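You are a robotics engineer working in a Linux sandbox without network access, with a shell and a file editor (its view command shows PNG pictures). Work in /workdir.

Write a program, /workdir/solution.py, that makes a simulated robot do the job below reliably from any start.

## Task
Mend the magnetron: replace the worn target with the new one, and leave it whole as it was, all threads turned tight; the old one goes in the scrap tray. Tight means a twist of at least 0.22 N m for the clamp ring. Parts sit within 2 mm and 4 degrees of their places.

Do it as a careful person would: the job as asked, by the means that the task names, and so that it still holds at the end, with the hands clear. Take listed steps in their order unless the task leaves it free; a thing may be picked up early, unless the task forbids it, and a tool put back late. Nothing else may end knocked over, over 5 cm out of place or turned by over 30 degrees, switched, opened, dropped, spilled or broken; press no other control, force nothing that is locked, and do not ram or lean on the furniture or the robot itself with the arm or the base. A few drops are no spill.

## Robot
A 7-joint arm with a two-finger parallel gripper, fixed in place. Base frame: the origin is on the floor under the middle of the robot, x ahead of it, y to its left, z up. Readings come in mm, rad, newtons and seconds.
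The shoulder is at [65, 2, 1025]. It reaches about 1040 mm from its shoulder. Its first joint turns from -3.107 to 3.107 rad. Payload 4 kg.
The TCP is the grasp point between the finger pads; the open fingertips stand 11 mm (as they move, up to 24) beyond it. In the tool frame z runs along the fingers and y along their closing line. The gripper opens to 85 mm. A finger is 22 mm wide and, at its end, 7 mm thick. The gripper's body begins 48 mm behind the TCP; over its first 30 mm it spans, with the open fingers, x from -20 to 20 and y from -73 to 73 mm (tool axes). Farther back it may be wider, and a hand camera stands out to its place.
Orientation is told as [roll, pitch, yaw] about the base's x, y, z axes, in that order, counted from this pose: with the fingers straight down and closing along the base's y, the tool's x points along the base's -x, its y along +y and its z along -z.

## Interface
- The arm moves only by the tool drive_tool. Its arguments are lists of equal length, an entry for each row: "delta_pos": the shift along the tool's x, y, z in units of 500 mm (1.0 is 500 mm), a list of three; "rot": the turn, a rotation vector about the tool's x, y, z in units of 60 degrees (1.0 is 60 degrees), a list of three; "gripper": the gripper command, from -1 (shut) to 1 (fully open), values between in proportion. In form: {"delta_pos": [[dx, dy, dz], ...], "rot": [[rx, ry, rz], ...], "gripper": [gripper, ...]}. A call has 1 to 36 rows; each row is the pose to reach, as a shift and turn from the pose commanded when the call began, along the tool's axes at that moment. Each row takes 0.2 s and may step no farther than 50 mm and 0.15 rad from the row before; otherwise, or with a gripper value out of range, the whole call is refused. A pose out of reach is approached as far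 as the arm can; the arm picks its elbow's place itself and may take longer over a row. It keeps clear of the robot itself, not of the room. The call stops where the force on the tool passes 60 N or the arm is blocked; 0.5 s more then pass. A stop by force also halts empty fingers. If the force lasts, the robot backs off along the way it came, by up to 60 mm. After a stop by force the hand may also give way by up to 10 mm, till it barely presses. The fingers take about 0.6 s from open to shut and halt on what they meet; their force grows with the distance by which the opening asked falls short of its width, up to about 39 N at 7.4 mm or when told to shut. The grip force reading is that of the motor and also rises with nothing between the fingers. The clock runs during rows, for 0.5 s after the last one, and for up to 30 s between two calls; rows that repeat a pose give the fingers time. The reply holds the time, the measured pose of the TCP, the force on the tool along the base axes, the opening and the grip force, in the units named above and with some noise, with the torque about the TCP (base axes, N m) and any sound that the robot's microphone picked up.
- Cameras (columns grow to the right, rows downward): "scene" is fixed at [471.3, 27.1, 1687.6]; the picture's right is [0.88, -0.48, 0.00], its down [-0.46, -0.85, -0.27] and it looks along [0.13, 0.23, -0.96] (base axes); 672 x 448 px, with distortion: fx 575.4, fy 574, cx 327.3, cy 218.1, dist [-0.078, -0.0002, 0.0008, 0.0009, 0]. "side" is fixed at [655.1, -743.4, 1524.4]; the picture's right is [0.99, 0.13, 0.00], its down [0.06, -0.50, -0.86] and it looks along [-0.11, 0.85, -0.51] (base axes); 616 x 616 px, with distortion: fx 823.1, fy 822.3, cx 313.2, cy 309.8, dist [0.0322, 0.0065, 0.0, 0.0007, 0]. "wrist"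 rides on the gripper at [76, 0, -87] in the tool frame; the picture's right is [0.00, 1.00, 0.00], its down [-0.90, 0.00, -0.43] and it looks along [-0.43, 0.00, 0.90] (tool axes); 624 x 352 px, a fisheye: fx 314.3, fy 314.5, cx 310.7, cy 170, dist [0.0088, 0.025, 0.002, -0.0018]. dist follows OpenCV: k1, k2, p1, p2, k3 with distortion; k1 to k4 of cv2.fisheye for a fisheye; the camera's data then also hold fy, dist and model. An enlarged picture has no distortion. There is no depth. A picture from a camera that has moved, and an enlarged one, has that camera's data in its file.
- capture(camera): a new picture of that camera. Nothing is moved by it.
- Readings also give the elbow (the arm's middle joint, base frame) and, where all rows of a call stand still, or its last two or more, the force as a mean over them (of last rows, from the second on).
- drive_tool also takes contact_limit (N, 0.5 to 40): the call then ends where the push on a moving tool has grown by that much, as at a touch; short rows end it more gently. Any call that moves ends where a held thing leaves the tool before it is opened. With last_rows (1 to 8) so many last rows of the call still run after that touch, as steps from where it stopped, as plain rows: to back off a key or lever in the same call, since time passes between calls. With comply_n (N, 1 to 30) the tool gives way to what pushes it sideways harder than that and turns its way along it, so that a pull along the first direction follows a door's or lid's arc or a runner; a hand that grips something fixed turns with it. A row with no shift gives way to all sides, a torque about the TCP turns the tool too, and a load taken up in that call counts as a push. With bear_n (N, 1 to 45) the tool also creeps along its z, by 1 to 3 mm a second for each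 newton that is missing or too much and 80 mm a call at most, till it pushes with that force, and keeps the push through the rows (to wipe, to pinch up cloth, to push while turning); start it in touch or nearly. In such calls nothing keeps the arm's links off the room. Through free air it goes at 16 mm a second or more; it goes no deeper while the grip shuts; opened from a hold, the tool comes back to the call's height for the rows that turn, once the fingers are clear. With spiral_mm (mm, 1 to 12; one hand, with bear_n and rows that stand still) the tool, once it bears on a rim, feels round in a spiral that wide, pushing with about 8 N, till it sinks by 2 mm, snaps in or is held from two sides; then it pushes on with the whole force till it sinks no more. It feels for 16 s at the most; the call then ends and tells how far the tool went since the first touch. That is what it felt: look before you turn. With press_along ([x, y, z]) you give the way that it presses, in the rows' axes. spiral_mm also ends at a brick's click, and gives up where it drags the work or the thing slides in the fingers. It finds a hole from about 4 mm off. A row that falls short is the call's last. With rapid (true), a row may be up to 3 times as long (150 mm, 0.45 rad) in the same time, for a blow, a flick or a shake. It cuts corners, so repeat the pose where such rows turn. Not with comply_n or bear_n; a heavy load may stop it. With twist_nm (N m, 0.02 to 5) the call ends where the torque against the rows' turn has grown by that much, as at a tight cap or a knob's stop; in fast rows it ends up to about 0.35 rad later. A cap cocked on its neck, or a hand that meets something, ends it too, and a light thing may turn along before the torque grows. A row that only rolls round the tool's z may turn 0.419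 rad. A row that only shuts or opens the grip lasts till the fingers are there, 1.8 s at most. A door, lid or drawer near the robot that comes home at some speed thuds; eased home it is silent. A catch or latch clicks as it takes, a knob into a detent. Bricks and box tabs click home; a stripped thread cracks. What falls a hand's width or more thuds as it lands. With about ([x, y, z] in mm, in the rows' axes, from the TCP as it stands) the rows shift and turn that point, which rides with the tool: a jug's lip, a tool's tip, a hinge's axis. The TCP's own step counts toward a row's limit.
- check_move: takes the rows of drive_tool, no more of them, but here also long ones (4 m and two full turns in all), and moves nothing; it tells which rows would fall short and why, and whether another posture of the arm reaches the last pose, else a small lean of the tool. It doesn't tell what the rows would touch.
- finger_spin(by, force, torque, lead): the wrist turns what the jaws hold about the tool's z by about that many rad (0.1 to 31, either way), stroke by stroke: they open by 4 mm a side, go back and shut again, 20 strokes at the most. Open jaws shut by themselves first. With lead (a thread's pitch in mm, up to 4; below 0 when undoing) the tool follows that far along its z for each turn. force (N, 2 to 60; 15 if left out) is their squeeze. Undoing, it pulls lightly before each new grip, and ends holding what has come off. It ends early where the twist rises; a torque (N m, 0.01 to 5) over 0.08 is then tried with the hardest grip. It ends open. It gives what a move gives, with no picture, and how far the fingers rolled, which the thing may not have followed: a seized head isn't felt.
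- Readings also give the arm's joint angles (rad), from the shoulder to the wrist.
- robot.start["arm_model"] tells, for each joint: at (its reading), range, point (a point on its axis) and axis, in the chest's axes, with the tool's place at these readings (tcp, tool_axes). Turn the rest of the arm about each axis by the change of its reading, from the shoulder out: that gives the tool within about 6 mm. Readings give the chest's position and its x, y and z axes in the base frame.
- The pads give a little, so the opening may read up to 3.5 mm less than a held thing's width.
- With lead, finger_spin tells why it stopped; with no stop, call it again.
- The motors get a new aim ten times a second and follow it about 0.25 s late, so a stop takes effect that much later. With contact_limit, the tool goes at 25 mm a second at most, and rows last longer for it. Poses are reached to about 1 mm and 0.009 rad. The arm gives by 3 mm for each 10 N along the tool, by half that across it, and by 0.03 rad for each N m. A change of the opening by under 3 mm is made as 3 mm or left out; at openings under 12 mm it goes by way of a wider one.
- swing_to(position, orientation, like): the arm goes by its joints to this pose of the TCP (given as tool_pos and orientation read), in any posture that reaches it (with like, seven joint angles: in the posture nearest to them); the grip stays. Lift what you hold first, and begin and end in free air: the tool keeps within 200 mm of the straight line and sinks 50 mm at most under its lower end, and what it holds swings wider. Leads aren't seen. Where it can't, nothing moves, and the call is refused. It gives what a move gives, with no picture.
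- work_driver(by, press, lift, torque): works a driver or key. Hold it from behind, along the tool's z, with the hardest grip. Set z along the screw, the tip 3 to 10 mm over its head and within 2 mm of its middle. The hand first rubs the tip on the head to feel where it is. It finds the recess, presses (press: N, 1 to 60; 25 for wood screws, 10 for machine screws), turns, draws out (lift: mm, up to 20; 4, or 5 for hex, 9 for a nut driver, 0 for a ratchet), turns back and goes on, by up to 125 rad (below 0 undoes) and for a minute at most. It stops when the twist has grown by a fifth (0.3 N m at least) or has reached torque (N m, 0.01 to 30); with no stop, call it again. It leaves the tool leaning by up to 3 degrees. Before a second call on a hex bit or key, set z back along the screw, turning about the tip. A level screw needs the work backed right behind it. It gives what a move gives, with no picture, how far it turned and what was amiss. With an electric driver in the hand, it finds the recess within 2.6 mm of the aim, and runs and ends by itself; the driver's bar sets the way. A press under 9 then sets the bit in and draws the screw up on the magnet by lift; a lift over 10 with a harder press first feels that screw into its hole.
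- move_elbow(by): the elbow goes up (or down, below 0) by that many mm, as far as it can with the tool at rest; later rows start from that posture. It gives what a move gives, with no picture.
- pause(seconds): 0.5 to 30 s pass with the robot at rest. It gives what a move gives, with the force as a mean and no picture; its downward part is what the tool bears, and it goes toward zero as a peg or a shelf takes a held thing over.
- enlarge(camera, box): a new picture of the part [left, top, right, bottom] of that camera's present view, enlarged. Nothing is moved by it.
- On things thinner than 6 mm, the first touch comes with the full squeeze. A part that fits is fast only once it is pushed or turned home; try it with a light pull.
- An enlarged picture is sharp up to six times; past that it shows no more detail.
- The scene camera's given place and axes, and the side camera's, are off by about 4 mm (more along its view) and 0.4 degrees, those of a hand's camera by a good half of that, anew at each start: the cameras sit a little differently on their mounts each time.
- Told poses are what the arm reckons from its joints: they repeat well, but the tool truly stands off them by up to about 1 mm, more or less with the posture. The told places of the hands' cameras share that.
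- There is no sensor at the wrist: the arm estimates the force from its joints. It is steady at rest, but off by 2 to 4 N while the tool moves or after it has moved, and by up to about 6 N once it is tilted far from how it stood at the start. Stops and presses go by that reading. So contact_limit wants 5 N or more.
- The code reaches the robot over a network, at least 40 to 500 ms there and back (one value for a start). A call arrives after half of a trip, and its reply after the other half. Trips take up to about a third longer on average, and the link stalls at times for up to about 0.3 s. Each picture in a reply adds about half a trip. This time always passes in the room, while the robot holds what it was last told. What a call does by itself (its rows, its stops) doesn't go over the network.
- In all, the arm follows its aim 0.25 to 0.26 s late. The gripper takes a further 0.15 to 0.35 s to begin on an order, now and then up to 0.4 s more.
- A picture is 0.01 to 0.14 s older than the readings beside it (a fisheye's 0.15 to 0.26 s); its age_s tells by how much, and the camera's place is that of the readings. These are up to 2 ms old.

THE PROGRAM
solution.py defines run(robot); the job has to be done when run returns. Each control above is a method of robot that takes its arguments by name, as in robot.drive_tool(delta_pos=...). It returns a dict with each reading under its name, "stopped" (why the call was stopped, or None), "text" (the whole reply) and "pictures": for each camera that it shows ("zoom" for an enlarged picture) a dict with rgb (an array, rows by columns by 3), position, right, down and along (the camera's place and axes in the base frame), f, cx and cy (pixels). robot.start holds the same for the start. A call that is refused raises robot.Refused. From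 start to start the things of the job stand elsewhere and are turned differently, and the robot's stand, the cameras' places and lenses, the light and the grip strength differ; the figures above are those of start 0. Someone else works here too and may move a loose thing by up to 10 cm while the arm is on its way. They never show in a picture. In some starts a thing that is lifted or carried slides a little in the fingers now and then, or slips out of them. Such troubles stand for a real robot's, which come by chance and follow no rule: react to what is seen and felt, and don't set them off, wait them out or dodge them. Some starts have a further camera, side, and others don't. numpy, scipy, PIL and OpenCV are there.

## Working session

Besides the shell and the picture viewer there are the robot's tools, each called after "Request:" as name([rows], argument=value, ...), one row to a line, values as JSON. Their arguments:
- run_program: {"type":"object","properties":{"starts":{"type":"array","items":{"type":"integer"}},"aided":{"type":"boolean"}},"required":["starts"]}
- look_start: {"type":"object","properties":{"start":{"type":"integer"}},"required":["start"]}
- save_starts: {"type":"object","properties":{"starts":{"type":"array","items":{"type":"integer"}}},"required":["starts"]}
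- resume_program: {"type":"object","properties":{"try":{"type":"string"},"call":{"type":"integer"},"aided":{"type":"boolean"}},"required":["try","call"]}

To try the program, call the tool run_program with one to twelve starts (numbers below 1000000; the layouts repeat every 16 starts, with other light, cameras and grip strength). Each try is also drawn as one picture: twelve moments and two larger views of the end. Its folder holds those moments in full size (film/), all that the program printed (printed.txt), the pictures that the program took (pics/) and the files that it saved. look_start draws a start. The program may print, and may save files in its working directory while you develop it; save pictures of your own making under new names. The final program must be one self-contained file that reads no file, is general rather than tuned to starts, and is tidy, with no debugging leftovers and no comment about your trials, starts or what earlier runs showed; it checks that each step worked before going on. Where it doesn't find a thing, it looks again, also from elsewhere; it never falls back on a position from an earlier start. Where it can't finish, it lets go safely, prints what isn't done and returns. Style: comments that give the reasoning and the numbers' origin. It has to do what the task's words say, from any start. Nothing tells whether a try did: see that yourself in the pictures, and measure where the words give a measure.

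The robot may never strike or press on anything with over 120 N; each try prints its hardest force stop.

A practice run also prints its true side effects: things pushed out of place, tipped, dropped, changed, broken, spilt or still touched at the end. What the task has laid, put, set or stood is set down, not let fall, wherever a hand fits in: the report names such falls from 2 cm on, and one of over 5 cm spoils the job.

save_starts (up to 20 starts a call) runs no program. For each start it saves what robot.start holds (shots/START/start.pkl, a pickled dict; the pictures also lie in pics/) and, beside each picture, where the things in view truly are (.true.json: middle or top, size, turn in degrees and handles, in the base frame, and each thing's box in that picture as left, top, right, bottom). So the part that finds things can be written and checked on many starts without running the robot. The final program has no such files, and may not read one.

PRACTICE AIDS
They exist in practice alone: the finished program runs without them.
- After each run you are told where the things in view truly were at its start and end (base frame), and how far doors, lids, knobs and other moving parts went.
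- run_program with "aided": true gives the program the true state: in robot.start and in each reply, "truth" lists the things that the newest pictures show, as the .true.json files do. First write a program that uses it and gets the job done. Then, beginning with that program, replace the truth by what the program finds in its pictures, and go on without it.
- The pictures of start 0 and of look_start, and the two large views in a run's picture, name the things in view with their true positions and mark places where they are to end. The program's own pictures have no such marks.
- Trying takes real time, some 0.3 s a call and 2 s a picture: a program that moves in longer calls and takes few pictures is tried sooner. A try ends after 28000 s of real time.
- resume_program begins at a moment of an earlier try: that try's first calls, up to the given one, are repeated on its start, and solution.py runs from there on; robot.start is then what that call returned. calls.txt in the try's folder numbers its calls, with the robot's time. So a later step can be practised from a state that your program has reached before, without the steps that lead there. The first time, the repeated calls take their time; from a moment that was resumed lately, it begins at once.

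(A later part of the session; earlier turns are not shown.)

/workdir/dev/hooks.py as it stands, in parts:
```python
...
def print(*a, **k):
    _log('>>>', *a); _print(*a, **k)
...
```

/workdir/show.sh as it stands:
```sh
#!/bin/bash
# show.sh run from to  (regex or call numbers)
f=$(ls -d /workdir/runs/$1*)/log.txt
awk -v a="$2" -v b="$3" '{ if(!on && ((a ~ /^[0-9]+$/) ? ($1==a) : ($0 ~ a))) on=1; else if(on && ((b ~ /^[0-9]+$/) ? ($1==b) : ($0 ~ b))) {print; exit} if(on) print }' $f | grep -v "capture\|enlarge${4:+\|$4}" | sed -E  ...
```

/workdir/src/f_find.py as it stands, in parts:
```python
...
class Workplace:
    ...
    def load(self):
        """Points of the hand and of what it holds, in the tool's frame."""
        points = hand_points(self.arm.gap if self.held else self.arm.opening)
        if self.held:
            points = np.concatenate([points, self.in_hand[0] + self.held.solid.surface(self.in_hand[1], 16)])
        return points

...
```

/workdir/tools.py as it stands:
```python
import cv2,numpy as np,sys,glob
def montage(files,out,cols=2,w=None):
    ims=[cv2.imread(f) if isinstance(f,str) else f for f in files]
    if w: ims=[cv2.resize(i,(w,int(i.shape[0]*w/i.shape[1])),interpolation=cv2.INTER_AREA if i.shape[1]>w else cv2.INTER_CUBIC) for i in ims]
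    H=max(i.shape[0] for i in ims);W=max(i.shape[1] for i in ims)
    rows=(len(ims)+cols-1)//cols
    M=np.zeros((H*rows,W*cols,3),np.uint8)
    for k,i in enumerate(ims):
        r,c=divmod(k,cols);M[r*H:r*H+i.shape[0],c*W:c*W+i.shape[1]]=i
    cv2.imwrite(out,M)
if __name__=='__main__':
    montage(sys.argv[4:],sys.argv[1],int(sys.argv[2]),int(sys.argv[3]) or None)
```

Request:
run_program(starts=[100,101,102,103,104,105,106,107,108,109,110,111])

```text
start 100: the program ran to its end; ended at 981 s after 526 calls; force stops 0; side effects: none; picture: runs/027_start100/film.png
truly, at the start (base frame, mm): new target middle [537.0, 471.0, 747.0], turned -162.0 degrees; shield middle [488.0, 304.0, 808.0], turned -45.0 degrees; dust cover middle [488.0, 304.0, 842.0], turned -45.0 degrees; scrap tray top [658.0, 234.0, 744.0], turned -45.0 degrees; white specimen carton inner wall middle [188.0, 526.0, 741.0], turned to 0.0 degrees (shut 90.0, open 0.0); white specimen carton wall top middle [169.0, 545.0, 741.0], turned to 0.0 degrees (shut 90.0, open 0.0); white specimen carton front wall middle [150.0, 564.0, 741.0], turned to -0.0 degrees (shut 90.0, open 0.0); white specimen carton left front ear middle [77.0, 488.0, 741.0], turned to -0.0 degrees (shut 90.0, open 0.0); white specimen carton right front ear middle [226.0, 637.0, 741.0], turned to -0.0 degrees (shut 90.0, open 0.0); white specimen carton middle [75.0, 639.0, 741.0], turned 45.0 degrees; white specimen carton left side middle [1.0, 564.0, 741.0], turned to -0.0 degrees (shut 90.0, open 0.0); chip carrier middle [227.0, 737.0, 749.0], turned -41.0 degrees
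truly, at the end (base frame, mm): new target middle [487.0, 304.0, 817.0], turned -178.0 degrees; shield middle [488.0, 304.0, 808.0], turned -7.0 degrees; dust cover middle [488.0, 304.0, 842.0], turned -35.0 degrees; worn target middle [656.0, 235.0, 751.0], turned -91.0 degrees; scrap tray top [658.0, 234.0, 744.0], turned -45.0 degrees
truly, parts that move: white specimen carton inner wall turns from 90 (shut) to 0 (open) degrees: 0 at the start, 0 to 0 on the way, 0 at the end; white specimen carton wall top turns from 90 (shut) to 0 (open) degrees: 0 at the start, 0 to 0 on the way, 0 at the end; white specimen carton front wall turns from 90 (shut) to 0 (open) degrees: -0 at the start, -0 to -0 on the way, -0 at the end; white specimen carton left front ear turns from 90 (shut) to 0 (open) degrees: -0 at the start, -0 to -0 on the way, -0 at the end; white specimen carton right front ear turns from 90 (shut) to 0 (open) degrees: -0 at the start, -0 to -0 on the way, -0 at the end; white specimen carton left side turns from 90 (shut) to 0 (open) degrees: -0 at the start, -0 to -0 on the way, -0 at the end; white specimen carton right side turns from 90 (shut) to 0 (open) degrees: -0 at the start, -0 to -0 on the way, -0 at the end
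done: find the magnetron
done: find the new target
done: take the dust cover off
done: take the shield off
done: unscrew the clamp ring
done: put the worn target in the scrap tray
done: fit the new target
the ring holds 0.56 N m after 3.1 turns
done: screw the clamp ring tight
done: press the shield on
done: press the dust cover on
done: see that the worn target is still in the tray

start 101: the program ran to its end; ended at 977 s after 513 calls; force stops 0; side effects: none; picture: runs/027_start101/film.png
truly, at the start (base frame, mm): new target middle [559.0, 415.0, 748.0], turned -131.0 degrees; shield middle [523.0, 481.0, 808.0], turned -45.0 degrees; dust cover middle [523.0, 481.0, 842.0], turned -45.0 degrees; scrap tray top [693.0, 410.0, 744.0], turned -45.0 degrees
truly, at the end (base frame, mm): new target middle [523.0, 481.0, 817.0], turned -115.0 degrees; shield middle [523.0, 481.0, 808.0], turned -30.0 degrees; dust cover middle [523.0, 481.0, 842.0], turned -59.0 degrees; worn target middle [692.0, 411.0, 751.0], turned 30.0 degrees; scrap tray top [693.0, 411.0, 744.0], turned -45.0 degrees
truly, parts that move: white specimen carton inner wall turns from 90 (shut) to 0 (open) degrees: 0 at the start, 0 to 0 on the way, 0 at the end; white specimen carton wall top turns from 90 (shut) to 0 (open) degrees: 0 at the start, 0 to 0 on the way, 0 at the end; white specimen carton right front ear turns from 90 (shut) to 0 (open) degrees: -0 at the start, -0 to -0 on the way, -0 at the end; white specimen carton front wall turns from 90 (shut) to 0 (open) degrees: -0 at the start, -0 to -0 on the way, -0 at the end; white specimen carton left front ear turns from 90 (shut) to 0 (open) degrees: -0 at the start, -0 to -0 on the way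, -0 at the end; white specimen carton left side turns from 90 (shut) to 0 (open) degrees: -0 at the start, -0 to -0 on the way, -0 at the end; white specimen carton right side turns from 90 (shut) to 0 (open) degrees: -0 at the start, -0 to -0 on the way, -0 at the end
done: find the magnetron
done: find the new target
done: take the dust cover off
done: take the shield off
done: unscrew the clamp ring
done: put the worn target in the scrap tray
done: fit the new target
the ring holds 0.57 N m after 3.1 turns
done: screw the clamp ring tight
done: press the shield on
done: press the dust cover on
done: see that the worn target is still in the tray

start 102: the program ran to its end; ended at 801 s after 510 calls; force stops 0; side effects: none; picture: runs/027_start102/film.png
truly, at the start (base frame, mm): new target middle [578.0, 312.0, 747.0], turned 31.0 degrees; shield middle [594.0, 410.0, 808.0], turned -45.0 degrees; dust cover middle [594.0, 410.0, 842.0], turned -45.0 degrees; scrap tray top [764.0, 340.0, 744.0], turned -45.0 degrees
truly, at the end (base frame, mm): new target middle [593.0, 411.0, 817.0], turned 34.0 degrees; shield middle [594.0, 410.0, 808.0], turned -38.0 degrees; dust cover middle [594.0, 410.0, 842.0], turned -73.0 degrees; worn target middle [765.0, 342.0, 751.0], turned -106.0 degrees; scrap tray top [764.0, 340.0, 744.0], turned -45.0 degrees
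truly, parts that move: white specimen carton inner wall turns from 90 (shut) to 0 (open) degrees: 0 at the start, 0 to 0 on the way, 0 at the end; white specimen carton wall top turns from 90 (shut) to 0 (open) degrees: 0 at the start, 0 to 0 on the way, 0 at the end; white specimen carton right front ear turns from 90 (shut) to 0 (open) degrees: -0 at the start, -0 to -0 on the way, -0 at the end; white specimen carton front wall turns from 90 (shut) to 0 (open) degrees: -0 at the start, -0 to -0 on the way, -0 at the end; white specimen carton left front ear turns from 90 (shut) to 0 (open) degrees: -0 at the start, -0 to -0 on the way, -0 at the end; white specimen carton right side turns from 90 (shut) to 0 (open) degrees: -0 at the start, -0 to -0 on the way, -0 at the end; white specimen carton left side turns from 90 (shut) to 0 (open) degrees: -0 at the start, -0 to -0 on the way, -0 at the end
done: find the magnetron
done: find the new target
done: take the dust cover off
done: take the shield off
done: unscrew the clamp ring
done: put the worn target in the scrap tray
done: fit the new target
the ring holds 0.57 N m after 3.0 turns
done: screw the clamp ring tight
done: press the shield on
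done: press the dust cover on
done: see that the worn target is still in the tray

start 103: the program ran to its end; ended at 803 s after 525 calls; force stops 0; side effects: none; picture: runs/027_start103/film.png
truly, at the start (base frame, mm): new target middle [400.0, 317.0, 748.0], turned 146.0 degrees; shield middle [453.0, 269.0, 808.0], turned -45.0 degrees; dust cover middle [453.0, 269.0, 842.0], turned -45.0 degrees; scrap tray top [622.0, 198.0, 744.0], turned -45.0 degrees; white specimen carton inner wall middle [153.0, 490.0, 741.0], turned to 0.0 degrees (shut 90.0, open 0.0); scrap tray middle [622.0, 198.0, 750.0], turned -45.0 degrees; white specimen carton wall top middle [134.0, 509.0, 741.0], turned to 0.0 degrees (shut 90.0, open 0.0)
truly, at the end (base frame, mm): new target middle [452.0, 269.0, 817.0], turned 86.0 degrees; shield middle [453.0, 269.0, 808.0], turned -41.0 degrees; dust cover middle [453.0, 269.0, 842.0], turned -35.0 degrees; worn target middle [620.0, 197.0, 751.0], turned -74.0 degrees; scrap tray top [623.0, 198.0, 744.0], turned -45.0 degrees; white specimen carton left front ear middle [41.0, 453.0, 741.0], turned to -0.0 degrees (shut 90.0, open 0.0); white specimen carton inner wall middle [153.0, 490.0, 741.0], turned to 0.0 degrees (shut 90.0, open 0.0); white specimen carton wall top middle [134.0, 509.0, 741.0], turned to 0.0 degrees (shut 90.0, open 0.0); white specimen carton front wall middle [115.0, 529.0, 741.0], turned to -0.0 degrees (shut 90.0, open 0.0); white specimen carton left side middle [-35.0, 529.0, 741.0], turned to -0.0 degrees (shut 90.0, open 0.0)
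truly, parts that move: white specimen carton inner wall turns from 90 (shut) to 0 (open) degrees: 0 at the start, 0 to 0 on the way, 0 at the end; white specimen carton wall top turns from 90 (shut) to 0 (open) degrees: 0 at the start, 0 to 0 on the way, 0 at the end; white specimen carton right front ear turns from 90 (shut) to 0 (open) degrees: -0 at the start, -0 to -0 on the way, -0 at the end; white specimen carton front wall turns from 90 (shut) to 0 (open) degrees: -0 at the start, -0 to -0 on the way, -0 at the end; white specimen carton left front ear turns from 90 (shut) to 0 (open) degrees: -0 at the start, -0 to -0 on the way, -0 at the end; white specimen carton left side turns from 90 (shut) to 0 (open) degrees: -0 at the start, -0 to -0 on the way, -0 at the end
done: find the magnetron
done: find the new target
done: take the dust cover off
done: take the shield off
done: unscrew the clamp ring
done: put the worn target in the scrap tray
done: fit the new target
the ring holds 0.46 N m after 3.0 turns
done: screw the clamp ring tight
done: press the shield on
done: press the dust cover on
done: see that the worn target is still in the tray

start 104: the program ran to its end; ended at 776 s after 508 calls; force stops 0; side effects: none; picture: runs/027_start104/film.png
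truly, at the start (base frame, mm): new target middle [516.0, 490.0, 747.0], turned 167.0 degrees; shield middle [558.0, 375.0, 808.0], turned -45.0 degrees; dust cover middle [558.0, 375.0, 842.0], turned -45.0 degrees; scrap tray top [728.0, 304.0, 744.0], turned -45.0 degrees
truly, at the end (base frame, mm): new target middle [558.0, 375.0, 817.0], turned 154.0 degrees; shield middle [558.0, 375.0, 808.0], turned -33.0 degrees; dust cover middle [558.0, 375.0, 842.0], turned -18.0 degrees; worn target middle [727.0, 306.0, 751.0], turned -87.0 degrees; scrap tray top [728.0, 304.0, 744.0], turned -45.0 degrees; white specimen carton left front ear middle [147.0, 559.0, 741.0], turned to -0.0 degrees (shut 90.0, open 0.0)
truly, parts that move: white specimen carton inner wall turns from 90 (shut) to 0 (open) degrees: 0 at the start, 0 to 0 on the way, 0 at the end; white specimen carton wall top turns from 90 (shut) to 0 (open) degrees: 0 at the start, 0 to 0 on the way, 0 at the end; white specimen carton right front ear turns from 90 (shut) to 0 (open) degrees: -0 at the start, -0 to -0 on the way, -0 at the end; white specimen carton front wall turns from 90 (shut) to 0 (open) degrees: -0 at the start, -0 to -0 on the way, -0 at the end; white specimen carton left front ear turns from 90 (shut) to 0 (open) degrees: -0 at the start, -0 to -0 on the way, -0 at the end; white specimen carton right side turns from 90 (shut) to 0 (open) degrees: -0 at the start, -0 to -0 on the way, -0 at the end; white specimen carton left side turns from 90 (shut) to 0 (open) degrees: -0 at the start, -0 to -0 on the way, -0 at the end
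done: find the magnetron
done: find the new target
done: take the dust cover off
done: take the shield off
done: unscrew the clamp ring
done: put the worn target in the scrap tray
done: fit the new target
the ring holds 0.52 N m after 3.0 turns
done: screw the clamp ring tight
done: press the shield on
done: press the dust cover on
done: see that the worn target is still in the tray

start 105: the program ran to its end; ended at 992 s after 540 calls; force stops 0; side effects: none; picture: runs/027_start105/film.png
truly, at the start (base frame, mm): new target middle [377.0, 562.0, 747.0], turned -87.0 degrees; shield middle [488.0, 375.0, 808.0], turned -45.0 degrees; dust cover middle [488.0, 375.0, 842.0], turned -45.0 degrees; scrap tray top [657.0, 304.0, 744.0], turned -45.0 degrees; scrap tray middle [657.0, 304.0, 750.0], turned -45.0 degrees
truly, at the end (base frame, mm): new target middle [488.0, 375.0, 817.0], turned -123.0 degrees; shield middle [488.0, 375.0, 808.0], turned -36.0 degrees; dust cover middle [488.0, 375.0, 842.0], turned -20.0 degrees; worn target middle [657.0, 304.0, 751.0], turned -93.0 degrees; scrap tray top [658.0, 305.0, 744.0], turned -45.0 degrees
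truly, parts that move: white specimen carton inner wall turns from 90 (shut) to 0 (open) degrees: 0 at the start, 0 to 0 on the way, 0 at the end; white specimen carton wall top turns from 90 (shut) to 0 (open) degrees: 0 at the start, 0 to 0 on the way, 0 at the end; white specimen carton right front ear turns from 90 (shut) to 0 (open) degrees: -0 at the start, -0 to -0 on the way, -0 at the end; white specimen carton front wall turns from 90 (shut) to 0 (open) degrees: -0 at the start, -0 to -0 on the way, -0 at the end; white specimen carton left front ear turns from 90 (shut) to 0 (open) degrees: -0 at the start, -0 to -0 on the way, -0 at the end; white specimen carton right side turns from 90 (shut) to 0 (open) degrees: -0 at the start, -0 to -0 on the way, -0 at the end; white specimen carton left side turns from 90 (shut) to 0 (open) degrees: -0 at the start, -0 to -0 on the way, -0 at the end
done: find the magnetron
done: find the new target
done: take the dust cover off
done: take the shield off
done: unscrew the clamp ring
done: put the worn target in the scrap tray
done: fit the new target
the ring holds 0.50 N m after 3.0 turns
done: screw the clamp ring tight
press the shield on: it slipped out of the fingers
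done: press the shield on
done: press the dust cover on
done: see that the worn target is still in the tray

start 106: the program ran to its end; ended at 918 s after 518 calls; force stops 0; side effects: none; picture: runs/027_start106/film.png
truly, at the start (base frame, mm): new target middle [579.0, -108.0, 748.0], turned 65.0 degrees; shield middle [560.0, -30.0, 808.0], turned -90.0 degrees; dust cover middle [560.0, -30.0, 842.0], turned -90.0 degrees; scrap tray top [630.0, -200.0, 744.0], turned -90.0 degrees; white specimen carton inner wall middle [505.0, 338.0, 741.0], turned to 0.0 degrees (shut 90.0, open 0.0); white specimen carton wall top middle [505.0, 365.0, 741.0], turned to 0.0 degrees (shut 90.0, open 0.0); white specimen carton front wall middle [505.0, 392.0, 741.0], turned to -0.0 degrees (shut 90.0, open 0.0); white specimen carton left front ear middle [400.0, 391.0, 741.0], turned to -0.0 degrees (shut 90.0, open 0.0); white specimen carton right front ear middle [611.0, 391.0, 741.0], turned to -0.0 degrees (shut 90.0, open 0.0); white specimen carton middle [505.0, 498.0, 741.0], turned 0.0 degrees; white specimen carton left side middle [399.0, 498.0, 741.0], turned to -0.0 degrees (shut 90.0, open 0.0); white specimen carton right side middle [611.0, 498.0, 741.0], turned to -0.0 degrees (shut 90.0, open 0.0); chip carrier middle [682.0, 460.0, 749.0], turned -86.0 degrees
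truly, at the end (base frame, mm): new target middle [560.0, -30.0, 817.0], turned 88.0 degrees; shield middle [560.0, -30.0, 808.0], turned -55.0 degrees; dust cover middle [560.0, -30.0, 842.0], turned -59.0 degrees; worn target middle [629.0, -196.0, 751.0], turned -134.0 degrees; scrap tray top [630.0, -200.0, 744.0], turned -90.0 degrees
truly, parts that move: white specimen carton inner wall turns from 90 (shut) to 0 (open) degrees: 0 at the start, 0 to 0 on the way, 0 at the end; white specimen carton wall top turns from 90 (shut) to 0 (open) degrees: 0 at the start, 0 to 0 on the way, 0 at the end; white specimen carton front wall turns from 90 (shut) to 0 (open) degrees: -0 at the start, -0 to -0 on the way, -0 at the end; white specimen carton left front ear turns from 90 (shut) to 0 (open) degrees: -0 at the start, -0 to -0 on the way, -0 at the end; white specimen carton right front ear turns from 90 (shut) to 0 (open) degrees: -0 at the start, -0 to -0 on the way, -0 at the end; white specimen carton left side turns from 90 (shut) to 0 (open) degrees: -0 at the start, -0 to -0 on the way, -0 at the end; white specimen carton right side turns from 90 (shut) to 0 (open) degrees: -0 at the start, -0 to -0 on the way, -0 at the end
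done: find the magnetron
done: find the new target
done: take the dust cover off
done: take the shield off
done: unscrew the clamp ring
done: put the worn target in the scrap tray
done: fit the new target
the ring holds 0.47 N m after 3.1 turns
done: screw the clamp ring tight
done: press the shield on
done: press the dust cover on
done: see that the worn target is still in the tray

start 107: the program ran to its end; ended at 826 s after 534 calls; force stops 0; side effects: none; picture: runs/027_start107/film.png
truly, at the start (base frame, mm): new target middle [344.0, 492.0, 747.0], turned 0.0 degrees; shield middle [417.0, 375.0, 808.0], turned -45.0 degrees; dust cover middle [417.0, 375.0, 842.0], turned -45.0 degrees; scrap tray top [587.0, 304.0, 744.0], turned -45.0 degrees; white specimen carton inner wall middle [118.0, 596.0, 741.0], turned to 0.0 degrees (shut 90.0, open 0.0); white specimen carton wall top middle [99.0, 615.0, 741.0], turned to 0.0 degrees (shut 90.0, open 0.0); white specimen carton left front ear middle [6.0, 559.0, 741.0], turned to -0.0 degrees (shut 90.0, open 0.0); white specimen carton front wall middle [79.0, 635.0, 741.0], turned to -0.0 degrees (shut 90.0, open 0.0); white specimen carton right front ear middle [155.0, 708.0, 741.0], turned to -0.0 degrees (shut 90.0, open 0.0)
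truly, at the end (base frame, mm): new target middle [417.0, 374.0, 817.0], turned 4.0 degrees; shield middle [417.0, 375.0, 808.0], turned -18.0 degrees; dust cover middle [417.0, 375.0, 842.0], turned -16.0 degrees; worn target middle [585.0, 306.0, 751.0], turned 4.0 degrees; scrap tray top [587.0, 304.0, 744.0], turned -45.0 degrees; white specimen carton left front ear middle [6.0, 559.0, 741.0], turned to -0.0 degrees (shut 90.0, open 0.0)
truly, parts that move: white specimen carton inner wall turns from 90 (shut) to 0 (open) degrees: 0 at the start, 0 to 0 on the way, 0 at the end; white specimen carton wall top turns from 90 (shut) to 0 (open) degrees: 0 at the start, 0 to 0 on the way, 0 at the end; white specimen carton left front ear turns from 90 (shut) to 0 (open) degrees: -0 at the start, -0 to -0 on the way, -0 at the end; white specimen carton front wall turns from 90 (shut) to 0 (open) degrees: -0 at the start, -0 to -0 on the way, -0 at the end; white specimen carton right front ear turns from 90 (shut) to 0 (open) degrees: -0 at the start, -0 to -0 on the way, -0 at the end; white specimen carton right side turns from 90 (shut) to 0 (open) degrees: -0 at the start, -0 to -0 on the way, -0 at the end; white specimen carton left side turns from 90 (shut) to 0 (open) degrees: -0 at the start, -0 to -0 on the way, -0 at the end
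done: find the magnetron
done: find the new target
done: take the dust cover off
done: take the shield off
unscrew the clamp ring: it slipped out of the fingers
done: unscrew the clamp ring
done: put the worn target in the scrap tray
done: fit the new target
the ring holds 0.46 N m after 3.1 turns
done: screw the clamp ring tight
done: press the shield on
done: press the dust cover on
done: see that the worn target is still in the tray

start 108: the program ran to its end; ended at 768 s after 497 calls; force stops 0; side effects: none; picture: runs/027_start108/film.png
truly, at the start (base frame, mm): new target middle [469.0, 422.0, 748.0], turned 106.0 degrees; shield middle [452.0, 340.0, 808.0], turned -45.0 degrees; dust cover middle [452.0, 340.0, 842.0], turned -45.0 degrees; scrap tray top [622.0, 269.0, 744.0], turned -45.0 degrees; scrap tray middle [622.0, 269.0, 750.0], turned -45.0 degrees
truly, at the end (base frame, mm): new target middle [453.0, 340.0, 817.0], turned 103.0 degrees; shield middle [452.0, 340.0, 808.0], turned -38.0 degrees; dust cover middle [452.0, 340.0, 842.0], turned -46.0 degrees; worn target middle [621.0, 270.0, 751.0], turned -91.0 degrees; scrap tray top [623.0, 269.0, 744.0], turned -45.0 degrees
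truly, parts that move: white specimen carton inner wall turns from 90 (shut) to 0 (open) degrees: 0 at the start, 0 to 0 on the way, 0 at the end; white specimen carton wall top turns from 90 (shut) to 0 (open) degrees: 0 at the start, 0 to 0 on the way, 0 at the end; white specimen carton right front ear turns from 90 (shut) to 0 (open) degrees: -0 at the start, -0 to -0 on the way, -0 at the end; white specimen carton front wall turns from 90 (shut) to 0 (open) degrees: -0 at the start, -0 to -0 on the way, -0 at the end; white specimen carton left front ear turns from 90 (shut) to 0 (open) degrees: -0 at the start, -0 to -0 on the way, -0 at the end; white specimen carton right side turns from 90 (shut) to 0 (open) degrees: -0 at the start, -0 to -0 on the way, -0 at the end
done: find the magnetron
done: find the new target
done: take the dust cover off
done: take the shield off
done: unscrew the clamp ring
done: put the worn target in the scrap tray
done: fit the new target
the ring holds 0.46 N m after 3.0 turns
done: screw the clamp ring tight
done: press the shield on
done: press the dust cover on
done: see that the worn target is still in the tray

start 109: the program ran to its end; ended at 862 s after 503 calls; force stops 0; side effects: none; picture: runs/027_start109/film.png
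truly, at the start (base frame, mm): new target middle [410.0, 504.0, 747.0], turned 59.0 degrees; shield middle [488.0, 304.0, 808.0], turned -45.0 degrees; dust cover middle [488.0, 304.0, 842.0], turned -45.0 degrees; scrap tray top [658.0, 234.0, 744.0], turned -45.0 degrees; white specimen carton inner wall middle [188.0, 526.0, 741.0], turned to 0.0 degrees (shut 90.0, open 0.0); white specimen carton left front ear middle [77.0, 488.0, 741.0], turned to -0.0 degrees (shut 90.0, open 0.0); white specimen carton wall top middle [169.0, 545.0, 741.0], turned to 0.0 degrees (shut 90.0, open 0.0); white specimen carton front wall middle [150.0, 564.0, 741.0], turned to -0.0 degrees (shut 90.0, open 0.0); white specimen carton left side middle [1.0, 564.0, 741.0], turned to -0.0 degrees (shut 90.0, open 0.0); white specimen carton right front ear middle [226.0, 637.0, 741.0], turned to -0.0 degrees (shut 90.0, open 0.0); white specimen carton middle [75.0, 639.0, 741.0], turned 45.0 degrees; white specimen carton right side middle [150.0, 714.0, 741.0], turned to -0.0 degrees (shut 90.0, open 0.0); chip carrier middle [227.0, 737.0, 749.0], turned -41.0 degrees; white specimen carton left back ear middle [-74.0, 639.0, 741.0], turned to 0.0 degrees (shut 90.0, open 0.0); white specimen carton back wall middle [0.0, 714.0, 741.0], turned to 0.0 degrees (shut 90.0, open 0.0)
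truly, at the end (base frame, mm): new target middle [488.0, 304.0, 817.0], turned 40.0 degrees; shield middle [488.0, 304.0, 808.0], turned -51.0 degrees; dust cover middle [488.0, 304.0, 842.0], turned -16.0 degrees; worn target middle [659.0, 235.0, 751.0], turned -75.0 degrees; scrap tray top [658.0, 234.0, 744.0], turned -45.0 degrees; white specimen carton left front ear middle [77.0, 488.0, 741.0], turned to -0.0 degrees (shut 90.0, open 0.0); white specimen carton inner wall middle [188.0, 526.0, 741.0], turned to 0.0 degrees (shut 90.0, open 0.0); white specimen carton wall top middle [169.0, 545.0, 741.0], turned to 0.0 degrees (shut 90.0, open 0.0); white specimen carton front wall middle [150.0, 564.0, 741.0], turned to -0.0 degrees (shut 90.0, open 0.0); white specimen carton left side middle [1.0, 564.0, 741.0], turned to -0.0 degrees (shut 90.0, open 0.0)
truly, parts that move: white specimen carton inner wall turns from 90 (shut) to 0 (open) degrees: 0 at the start, 0 to 0 on the way, 0 at the end; white specimen carton left front ear turns from 90 (shut) to 0 (open) degrees: -0 at the start, -0 to -0 on the way, -0 at the end; white specimen carton wall top turns from 90 (shut) to 0 (open) degrees: 0 at the start, 0 to 0 on the way, 0 at the end; white specimen carton front wall turns from 90 (shut) to 0 (open) degrees: -0 at the start, -0 to -0 on the way, -0 at the end; white specimen carton left side turns from 90 (shut) to 0 (open) degrees: -0 at the start, -0 to -0 on the way, -0 at the end; white specimen carton right front ear turns from 90 (shut) to 0 (open) degrees: -0 at the start, -0 to -0 on the way, -0 at the end; white specimen carton right side turns from 90 (shut) to 0 (open) degrees: -0 at the start, -0 to -0 on the way, -0 at the end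; white specimen carton left back ear turns from 90 (shut) to 0 (open) degrees: 0 at the start, 0 to 0 on the way, 0 at the end
done: find the magnetron
done: find the new target
done: take the dust cover off
done: take the shield off
done: unscrew the clamp ring
done: put the worn target in the scrap tray
done: fit the new target
the ring holds 0.60 N m after 3.0 turns
done: screw the clamp ring tight
done: press the shield on
done: press the dust cover on
done: see that the worn target is still in the tray

start 110: the program ran to its end; ended at 835 s after 507 calls; force stops 0; side effects: none; picture: runs/027_start110/film.png
truly, at the start (base frame, mm): new target middle [397.0, 400.0, 747.0], turned -172.0 degrees; shield middle [452.0, 340.0, 808.0], turned -45.0 degrees; dust cover middle [452.0, 340.0, 842.0], turned -45.0 degrees; scrap tray top [500.0, 477.0, 744.0], turned 41.0 degrees
truly, at the end (base frame, mm): new target middle [452.0, 340.0, 817.0], turned 161.0 degrees; shield middle [452.0, 340.0, 808.0], turned -26.0 degrees; dust cover middle [452.0, 340.0, 842.0], turned -50.0 degrees; worn target middle [501.0, 479.0, 751.0], turned -45.0 degrees; scrap tray top [500.0, 478.0, 744.0], turned 41.0 degrees
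truly, parts that move: white specimen carton inner wall turns from 90 (shut) to 0 (open) degrees: 0 at the start, 0 to 0 on the way, 0 at the end; white specimen carton wall top turns from 90 (shut) to 0 (open) degrees: 0 at the start, 0 to 0 on the way, 0 at the end; white specimen carton right front ear turns from 90 (shut) to 0 (open) degrees: -0 at the start, -0 to -0 on the way, -0 at the end; white specimen carton front wall turns from 90 (shut) to 0 (open) degrees: -0 at the start, -0 to -0 on the way, -0 at the end; white specimen carton left front ear turns from 90 (shut) to 0 (open) degrees: -0 at the start, -0 to -0 on the way, -0 at the end; white specimen carton left side turns from 90 (shut) to 0 (open) degrees: -0 at the start, -0 to -0 on the way, -0 at the end; white specimen carton right side turns from 90 (shut) to 0 (open) degrees: -0 at the start, -0 to -0 on the way, -0 at the end
done: find the magnetron
done: find the new target
done: take the dust cover off
done: take the shield off
done: unscrew the clamp ring
done: put the worn target in the scrap tray
done: fit the new target
the ring holds 0.60 N m after 3.1 turns
done: screw the clamp ring tight
done: press the shield on
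done: press the dust cover on
done: see that the worn target is still in the tray

start 111: the program ran to its end; ended at 873 s after 543 calls; force stops 0; side effects: none; picture: runs/027_start111/film.png
truly, at the start (base frame, mm): new target middle [455.0, 530.0, 747.0], turned 24.0 degrees; shield middle [559.0, 304.0, 808.0], turned -45.0 degrees; dust cover middle [559.0, 304.0, 842.0], turned -45.0 degrees; scrap tray top [728.0, 233.0, 744.0], turned -45.0 degrees
truly, at the end (base frame, mm): new target middle [559.0, 304.0, 817.0], turned -9.0 degrees; shield middle [559.0, 304.0, 808.0], turned -20.0 degrees; dust cover middle [559.0, 304.0, 842.0], turned -55.0 degrees; worn target middle [728.0, 235.0, 751.0], turned -75.0 degrees; scrap tray top [728.0, 233.0, 744.0], turned -45.0 degrees
truly, parts that move: white specimen carton inner wall turns from 90 (shut) to 0 (open) degrees: 0 at the start, 0 to 0 on the way, 0 at the end; white specimen carton wall top turns from 90 (shut) to 0 (open) degrees: 0 at the start, 0 to 0 on the way, 0 at the end; white specimen carton right front ear turns from 90 (shut) to 0 (open) degrees: -0 at the start, -0 to -0 on the way, -0 at the end; white specimen carton front wall turns from 90 (shut) to 0 (open) degrees: -0 at the start, -0 to -0 on the way, -0 at the end; white specimen carton right side turns from 90 (shut) to 0 (open) degrees: -0 at the start, -0 to -0 on the way, -0 at the end; white specimen carton left front ear turns from 90 (shut) to 0 (open) degrees: -0 at the start, -0 to -0 on the way, -0 at the end; white specimen carton left side turns from 90 (shut) to 0 (open) degrees: -0 at the start, -0 to -0 on the way, -0 at the end; white specimen carton right back ear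 turns from 90 (shut) to 0 (open) degrees: 0 at the start, 0 to 0 on the way, 0 at the end
done: find the magnetron
done: find the new target
done: take the dust cover off
done: take the shield off
done: unscrew the clamp ring
done: put the worn target in the scrap tray
done: fit the new target
the ring holds 0.62 N m after 3.0 turns
done: screw the clamp ring tight
done: press the shield on
press the dust cover on: the dust cover isn't where it was
done: press the dust cover on
done: see that the worn target is still in the tray
```

```bash
cd /workdir; ls -d runs/027* | wc -l; python3 dev/dr.py 027 | grep -v "^==" | cut -c1-200; echo; python3 dev/st.py 027 2>&1 | cut -c1-220 | head -40; grep -c "" solution.py; grep -n "^CHAOS" solution.py
```

```text
12
409 SLIP press the shield on::. G0.. DONE
187 SLIP unscrew the clamp ri:.. DONE
461 >>> press the dust cover on: the dust cover isn't where it was

027_start100 | SIGHT N | C C | S S | R R | W W | N N | R R [>>> the ring hol] R | S S S | C C C | W |
027_start101 | SIGHT N | C C | S S | R R | W W | N N | R R [>>> the ring hol] R | S S S | C C C | W |
027_start102 | SIGHT N | C C | S S | R R | W W | N N | R R [>>> the ring hol] R | S S S | C C C | W |
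027_start103 | SIGHT N | C C | S S | R R | W W | N N | R R [>>> the ring hol] R | S S S | C C C | W |
027_start104 | SIGHT N | C C | S S | R R | W W | N N | R R [>>> the ring hol] R | S S S | C C C | W |
027_start105 | SIGHT N | C C | S S | R R | W W | N N | R R [>>> the ring hol] R | S [it slipped out o] S S S | C C C | W |
027_start106 | SIGHT N | C C | S S | R R | W W | N N | R R [>>> the ring hol] R | S S S | C C C | W |
027_start107 | SIGHT N | C C | S S | R [it slipped out o] R R | W W | N N | R R [>>> the ring hol] R | S S S | C C C | W |
027_start108 | SIGHT N | C C | S S | R R | W W | N N | R R [>>> the ring hol] R | S S S | C C C | W |
027_start109 | SIGHT N | C C | S S | R R | W W | N N | R R [>>> the ring hol] R | S S S | C C C | W |
027_start110 | SIGHT N | C C | S S | R R | W W | N N | R R [>>> the ring hol] R | S S S | C C C | W |
027_start111 | SIGHT N | C C | S S | R R | W W | N N | R R [>>> the ring hol] R | S S S | C [the dust cover i] c0 c14 c26 SIGHT C C C | W |
{'N': [0.65, 0.68, 0.75], 'C': [0.67, 0.7, 0.75], 'S': [0.65, 0.69, 0.73], 'R': [0.63, 0.68, 0.76], 'W': [0.85, 0.87, 0.91]}
1752
1733:CHAOS = 0
```

```bash
cd /workdir && python3 - <<'E'
import glob,pickle,re,numpy as np
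for d in sorted(glob.glob('runs/02[67]_*')):
    rec=pickle.load(open(d+'/rec.pkl','rb'))
    F=[(np.linalg.norm(r['force']),i) for i,(n,kw,r) in enumerate(rec) if isinstance(r,dict) and 'force' in r and 'bear_n' not in kw]
    heard=[str(r.get('heard')) for n,kw,r in rec if isinstance(r,dict) and r.get('heard')]
    el=min(r['elbow'][2] for n,kw,r in rec if isinstance(r,dict) and 'elbow' in r)
    log=open(d+'/log.txt').read()
    print(d[5:], 'Fmax %.0f@%d'%max(F), 'elbow',el, 'refused',log.count('REFUSED'),'OOR',log.count('out of reach'),'spiral',len(re.findall('insert>bear',log)),'unwind',log.count('unwind'), '|'.join(h[:22] for h in heard))
E
```

```text
026_start32 Fmax 21@523 elbow 1210.2 refused 0 OOR 4 spiral 0 unwind 0 pop|pop|snap|snap
026_start33 Fmax 10@160 elbow 1179.1 refused 0 OOR 7 spiral 0 unwind 0 pop|pop|snap|snap
026_start40 Fmax 13@515 elbow 1176.9 refused 0 OOR 6 spiral 0 unwind 0 pop|pop|snap|snap
026_start41 Fmax 20@493 elbow 1200.0 refused 0 OOR 7 spiral 0 unwind 0 pop|pop|snap|snap
026_start43 Fmax 19@432 elbow 1257.1 refused 0 OOR 7 spiral 0 unwind 0 pop|pop|snap|snap
026_start47 Fmax 22@539 elbow 1147.8 refused 0 OOR 7 spiral 0 unwind 0 pop|pop|snap|snap
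027_start100 Fmax 20@504 elbow 1196.0 refused 0 OOR 4 spiral 0 unwind 0 pop|pop|snap|snap
027_start101 Fmax 13@489 elbow 1166.0 refused 0 OOR 2 spiral 0 unwind 0 pop|pop|snap|snap
027_start102 Fmax 22@427 elbow 1165.0 refused 0 OOR 5 spiral 0 unwind 0 pop|pop|snap|snap
027_start103 Fmax 17@503 elbow 1263.8 refused 0 OOR 8 spiral 0 unwind 0 pop|pop|snap|snap
027_start104 Fmax 12@429 elbow 1163.9 refused 0 OOR 4 spiral 0 unwind 0 pop|pop|snap|snap
027_start105 Fmax 13@171 elbow 1206.0 refused 0 OOR 4 spiral 0 unwind 0 pop|pop|snap|snap
027_start106 Fmax 36@495 elbow 1237.0 refused 0 OOR 6 spiral 0 unwind 0 pop|pop|snap|snap
027_start107 Fmax 13@159 elbow 1263.0 refused 0 OOR 8 spiral 0 unwind 0 pop|pop|snap|snap
027_start108 Fmax 15@158 elbow 1186.9 refused 0 OOR 6 spiral 0 unwind 0 pop|pop|snap|snap
027_start109 Fmax 11@168 elbow 1224.0 refused 0 OOR 9 spiral 0 unwind 0 pop|pop|snap|snap
027_start110 Fmax 12@164 elbow 1216.9 refused 0 OOR 11 spiral 0 unwind 0 pop|pop|snap|snap
027_start111 Fmax 11@186 elbow 1151.1 refused 0 OOR 3 spiral 0 unwind 0 pop|pop|snap|snap
```

```bash
cd /workdir && grep -h "out of reach" runs/027_start110/log.txt | cut -c1-260 | head -12; echo; W=170 ./show.sh 027_start105 403 430 " fit "; echo; W=170 ./show.sh 027_start107 180 205 " fit "
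```

```text
15 t22 calibrate>hover>raise_elbow move_elbow [451.6, 339.4, 898.0] [0.0, 0.0, 1.5] F [0.6, 1.9, -1.6] Tz 0.08 g 85.3 j3 0.2 j7 -2.2 e1364 out of reach, approached as far as the arm can: row 1
25 t36 calibrate>hover>raise_elbow move_elbow [451.4, 340.2, 897.7] [0.0, -0.0, -0.08] F [0.2, 1.5, 0.0] Tz -0.05 g 85.3 j3 -0.2 j7 2.2 e1363 out of reach, approached as far as the arm can: row 1
50 t80 examine>hover>raise_elbow move_elbow [395.4, 401.8, 894.6] [-0.0, 0.0, -0.7] F [-1.3, 2.0, -1.4] Tz -0.1 g 85.3 j3 -0.2 j7 1.4 e1358 out of reach, approached as far as the arm can: row 1
58 t93 examine>hover>raise_elbow move_elbow [451.8, 339.6, 894.0] [-0.0, 0.0, 2.28] F [0.7, 1.8, -1.7] Tz 0.0 g 85.3 j3 0.1 j7 -1.5 e1365 out of reach, approached as far as the arm can: row 1
91 t138 examine>hover>raise_elbow move_elbow [364.2, 253.7, 894.4] [0.0, -0.0, -0.88] F [-1.6, 1.5, -0.3] Tz 0.04 g 85.3 j3 -0.5 j7 1.3 e1406 out of reach, approached as far as the arm can: row 1
197 t322 examine>hover>raise_elbow move_elbow [303.2, 345.9, 894.3] [0.0, 0.0, -0.62] F [-1.8, 1.0, -0.1] Tz 0.04 g 85.3 j3 -0.1 j7 1.5 e1404 out of reach, approached as far as the arm can: row 1
202 t330 examine>hover>raise_elbow move_elbow [303.3, 345.6, 894.5] [-0.0, -0.0, 2.53] F [-0.9, 2.2, -0.4] Tz 0.01 g 85.3 j3 0.6 j7 -1.2 e1395 out of reach, approached as far as the arm can: row 1
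206 t337 examine>hover>raise_elbow move_elbow [451.1, 339.0, 894.8] [0.0, 0.0, 2.28] F [-1.6, 2.6, 0.3] Tz 0.04 g 85.3 j3 0.2 j7 -1.5 e1363 out of reach, approached as far as the arm can: row 1
247 t397 examine>hover>raise_elbow move_elbow [395.3, 400.9, 894.4] [0.0, 0.0, -0.7] F [-1.6, 0.4, 1.0] Tz -0.03 g 85.3 j3 -0.4 j7 1.4 e1356 out of reach, approached as far as the arm can: row 1
372 t620 examine>hover>raise_elbow move_elbow [451.5, 339.5, 894.4] [-0.0, 0.0, 2.29] F [0.7, 2.5, 0.6] Tz -0.04 g 85.3 j3 0.2 j7 -1.4 e1364 out of reach, approached as far as the arm can: row 1
415 t687 examine>hover>raise_elbow move_elbow [451.6, 339.3, 894.6] [0.0, -0.0, -0.86] F [-0.8, 1.7, 1.1] Tz -0.07 g 85.0 j3 -0.3 j7 1.4 e1359 out of reach, approached as far as the arm can: row 1

403 reach_round>settle>line 2 [394.5, 455.7, 786.0] [2.66] F [-1.8, -0.2, -0.1] Tz 0.17 g 70.4 j-1.3 e1292
404 reach_round>settle>line 2 [395.1, 455.9, 786.9] [2.67] F [-1.5, -1.0, 0.4] Tz 0.22 g 70.4 j-1.2 e1293
405 reach_round>settle>line 2 [395.2, 456.0, 785.6] [2.66] F [-0.9, -0.5, 1.3] Tz 0.14 g 70.4 j-1.3 e1293
  ## GRIP shield (57, True) lean 0
406 take_hold>grip>fingers 1 [395.2, 455.9, 785.9] [2.66] F [-1.5, -0.4, 0.4] Tz 0.17 g 56.8 j-1.3 e1293
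407 pick>pull_out>strain 5 [395.2, 455.9, 799.9] [2.66] F [-2.1, 0.3, -2.4] Tz -0.15 g 56.8 j-1.3 e1299
  ## HAND shield 0.1s [-0.44 -0.17 46.51] [ 0.01 -0.   -1.  ] 
409 insert>carry>travel 14 [395.8, 455.8, 840.1] [2.66] F [-1.8, -0.3, -0.3] Tz -0.03 g 12.8 j-1.3 e1316 stopped in row 7: the held thing left the tool
>>> press the shield on: it slipped out of the fingers
410 recover>fingers 1 [395.8, 455.7, 840.2] [2.66] F [-1.0, 0.0, 0.1] Tz 0.03 g 70.4 j-1.3 e1316
411 recover pause [395.8, 455.7, 840.2] [2.66] F [-1.0, -0.1, 0.2] Tz 0.05 g 70.4 j-1.3 e1316
412 recover>line 7 [395.4, 456.1, 880.3] [2.66] F [-1.5, -1.0, -0.6] Tz -0.21 g 70.4 j-1.3 e1331
413 examine>hover>fingers 1 [395.4, 456.0, 880.0] [2.66] F [-1.3, -1.4, -0.4] Tz -0.19 g 85.2 j-1.3 e1330
414 examine>hover>travel 3 [395.4, 456.2, 894.1] [2.51] F [-1.5, -0.6, -0.6] Tz -0.07 g 85.2 j-1.4 e1334
417 examine>hover>travel 20 [395.3, 455.7, 894.7] [-1.04] F [-2.1, -0.1, -0.1] Tz 0.08 g 85.2 j1.0 e1329
418 examine>hover>travel 4 [395.0, 455.8, 893.8] [-0.64] F [-1.0, -0.6, -0.1] Tz -0.03 g 85.2 j1.3 e1323
  ## PIN shield True 2.0s [395.73 456.96 739.33] 
421 reach_round>reach_round>travel 3 [395.2, 457.2, 825.7] [-0.88] F [-2.1, -1.3, -0.3] Tz -0.19 g 85.2 j1.1 e1299
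422 reach_round>reach_round>fingers 1 [395.3, 457.1, 826.0] [-0.88] F [-2.0, -1.2, -0.2] Tz -0.18 g 70.4 j1.1 e1300
423 reach_round>reach_round>line 2 [395.3, 457.1, 826.0] [-0.88] F [-2.0, -1.1, -0.1] Tz -0.19 g 70.4 j1.1 e1300
424 reach_round>lower>feel 1 10 [395.2, 457.2, 822.3] [-0.88] F [-2.1, -0.7, -0.7] Tz 0.11 g 70.4 j1.1 e1298
425 reach_round>settle>line 2 [395.4, 457.2, 822.7] [-0.88] F [-2.4, -0.6, -0.6] Tz 0.11 g 70.4 j1.1 e1298
427 reach_round>lower>feel 8 10 [395.8, 457.0, 786.4] [-0.88] F [-2.4, 0.0, -0.2] Tz 0.3 g 70.4 j1.0 e1281
428 reach_round>settle>line 2 [395.9, 456.9, 785.8] [-0.88] F [-1.9, -0.8, -0.2] Tz 0.21 g 70.4 j1.0 e1281
  ## GRIP shield (57, True) lean 0
429 take_hold>grip>fingers 1 [395.9, 457.0, 785.8] [-0.88] F [-1.8, -1.0, 0.3] Tz 0.21 g 56.8 j1.0 e1281
430 pick>pull_out>strain 5 [395.6, 457.0, 800.6] [-0.88] F [-1.0, -0.3, -2.2] Tz -0.17 g 56.8 j1.1 e1288

180 park>unscrew>roll 15 [416.3, 374.8, 831.4] [-2.86] F [0.5, -2.3, -0.7] Tz -0.01 g 61.1 j-0.4 e1342
181 park>unscrew>roll 9 [415.8, 375.1, 831.3] [1.85] F [-0.7, -1.5, 0.4] Tz -0.13 g 61.1 j-1.7 e1330
182 take_hold>grip>fingers 1 [416.4, 375.6, 831.6] [1.85] F [1.8, -1.0, -1.0] Tz -0.17 g 46.7 j-1.7 e1330
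183 park>unscrew>strain 2 [416.4, 375.6, 831.6] [1.85] F [2.8, 0.0, -8.4] Tz -0.16 g 46.7 j-1.7 e1330
184 park>unscrew>roll 8 [416.0, 375.1, 831.8] [-3.02] F [-0.2, -3.8, -10.5] Tz 0.07 g 46.7 j-0.6 e1342
185 park>unscrew>roll 8 [417.0, 375.2, 836.3] [-1.63] F [-2.2, -2.8, -3.3] Tz -0.12 g 46.7 j0.5 e1341
186 unscrew>pull_out>strain 5 [416.5, 375.5, 850.2] [-1.63] F [-0.5, -1.5, -0.6] Tz -0.19 g 46.7 j0.6 e1346
187 set_down>carry>travel 3 [417.2, 375.3, 853.0] [-1.63] F [-0.3, -0.7, -1.8] Tz -0.12 g 0.0 j0.6 e1347 stopped in row 1: the held thing left the tool
>>> unscrew the clamp ring: it slipped out of the fingers
188 recover>fingers 1 [417.2, 375.3, 852.9] [-1.63] F [-0.1, -0.7, -2.5] Tz -0.06 g 61.4 j0.6 e1347
189 recover pause [417.2, 375.3, 852.9] [-1.63] F [-0.1, -0.8, -2.5] Tz -0.07 g 61.4 j0.6 e1347
190 recover>line 7 [416.9, 375.7, 893.5] [-1.63] F [-0.3, -1.1, -1.8] Tz -0.04 g 61.4 j0.6 e1361
191 examine>hover>fingers 1 [416.9, 375.7, 893.4] [-1.63] F [-0.3, -1.2, -1.8] Tz -0.02 g 85.1 j0.6 e1361
192 examine>hover>travel 8 [416.5, 375.0, 895.2] [-0.76] F [0.1, -0.8, -1.3] Tz 0.07 g 85.1 j1.3 e1353
195 examine>hover>travel 20 [416.4, 375.3, 895.5] [2.79] F [-0.7, -1.5, -1.5] Tz -0.01 g 85.1 j-1.0 e1364
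196 examine>hover>travel 4 [416.0, 375.3, 895.3] [2.38] F [-3.3, 0.6, -2.4] Tz -0.19 g 85.1 j-1.4 e1361
  ## PIN clamp ring True 1.4s [416.5  375.08 807.11] 
199 straddle>hover>travel 5 [416.5, 375.4, 894.9] [1.85] F [-1.2, -2.6, -0.3] Tz -0.01 g 85.1 j-1.8 e1357
200 unscrew>straddle>fingers 1 [416.5, 375.3, 894.9] [1.85] F [-1.2, -2.5, -0.3] Tz -0.01 g 61.1 j-1.8 e1357
201 straddle>lower>feel 13 10 [415.7, 375.4, 834.3] [1.85] F [0.0, -0.7, 1.1] Tz 0.19 g 61.1 j-1.8 e1335
202 straddle>settle>line 2 [415.7, 375.3, 832.5] [1.85] F [0.8, -1.3, 0.0] Tz 0.14 g 61.1 j-1.8 e1334
203 straddle>settle>line 2 [417.2, 375.3, 832.2] [0.0, 0.01, 1.86] F [-0.1, -0.6, 0.1] Tz 0.0 g 61.1 j-1.8 e1333
204 straddle>settle>line 2 [416.2, 375.3, 832.5] [1.85] F [-1.2, -1.1, -1.4] Tz -0.01 g 61.1 j-1.8 e1334
205 take_hold>grip>fingers 1 [416.8, 375.1, 831.7] [1.85] F [2.0, -0.9, -1.4] Tz -0.02 g 48.3 j-1.8 e1334
```

```bash
cd /workdir && cat dev/rp.py; grep -n "done:\|## GRIP" runs/027_start111/log.txt | head -30; nproc
```

```text
"""replay: from rp import *; g=replay('runs/016_start0', upto=None, src=False, patch=fn)"""
import pickle, cv2, glob, sys, numpy as np
sys.path.insert(0,'/workdir')
from tools import montage
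class Refused(Exception): pass
class End(BaseException): pass
class Robot:
    Refused=Refused; replay=True
    def __init__(s,run,upto=None):
        s.R=pickle.load(open(run+'/rec.pkl','rb')); s.i=0; s.upto=upto or 10**9; s.start=s.dec(s.R[0][2])
    def dec(s,r):
        r=dict(r); r['pictures']={k:dict(v,rgb=cv2.imdecode(v['rgb'],1)) for k,v in r['pictures'].items()}; return r
    def __getattr__(s,name):
        def call(**kw):
            s.i+=1
            if s.i>=len(s.R) or s.i>s.upto: raise End('end')
            n,k,r=s.R[s.i]
            if n!=name: raise End(f'mismatch at {s.i}: {n} vs {name}')
            if isinstance(r,str): raise Refused(r)
            return s.dec(r)
        return call
def replay(run,upto=None,src=False,patch=None):
    g={}
    if src:
        for f in sorted(glob.glob('/workdir/src/[a-z]_*.py'))+['/workdir/dev/hooks.py']: exec(compile(open(f).read(),f,'exec'),g)
    else: exec(compile(open(run+'/solution.py').read(),run+'/solution.py','exec'),g)
    g['_print']=lambda *a,**k:None
    old=g['Repair'].__init__
    def init(s,r): g['W']=s; old(s,r)
    g['Repair'].__init__=init
    if patch: patch(g)
    try: g['run'](Robot(run,upto))
    except End as e:
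        g['END']=e; print(e); tb=e.__traceback__; g['FR']={}
        while tb: g['FR'][tb.tb_frame.f_code.co_name]=tb.tb_frame.f_locals; tb=tb.tb_next
    return g
def overlay(view,solid,foot,axis,img=None,col=(0,255,0),sp=1.5):
    img=view.rgb[:,:,::-1].copy() if img is None else img
    p,t=solid.edges(np.array(axis,float),view.eye-foot,sp); uv=view.project(foot+p)
    for u in uv[view.sees(uv)]: cv2.circle(img,(int(u[0]*16),int(u[1]*16)),14,col,-1,cv2.LINE_AA,4)
    return img
def pic(run,i):
    r=pickle.load(open(run+'/rec.pkl','rb'))[i][2]
    return cv2.imdecode(list(r['pictures'].values())[0]['rgb'],1)[:,:,::-1].copy()
def tile(imgs,out,cols=3,w=500):
    imgs=[cv2.resize(i,(w,int(i.shape[0]*w/i.shape[1])),interpolation=cv2.INTER_AREA) for i in imgs]; h=max(i.shape[0] for i in imgs)
    M=np.zeros((h*((len(imgs)+cols-1)//cols),w*cols,3),np.uint8)
    for k,i in enumerate(imgs): M[k//cols*h:k//cols*h+i.shape[0],k%cols*w:k%cols*w+w]=i
    cv2.imwrite(out,M)
54:>>> done: find the magnetron
83:>>> done: find the new target
108:  ## GRIP dust cover (20, True) lean 0
141:>>> done: take the dust cover off
169:  ## GRIP shield (57, True) lean 0
202:>>> done: take the shield off
295:>>> done: unscrew the clamp ring
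322:  ## GRIP worn target (38, True) lean 0
355:>>> done: put the worn target in the scrap tray
381:  ## GRIP new target (38, True) lean 0
415:>>> done: fit the new target
440:  ## GRIP clamp ring (48, True) lean 0
544:>>> done: screw the clamp ring tight
573:  ## GRIP shield (57, True) lean 0
636:>>> done: press the shield on
721:  ## GRIP dust cover (20, True) lean 0
782:>>> done: press the dust cover on
799:>>> done: see that the worn target is still in the tray
2
```

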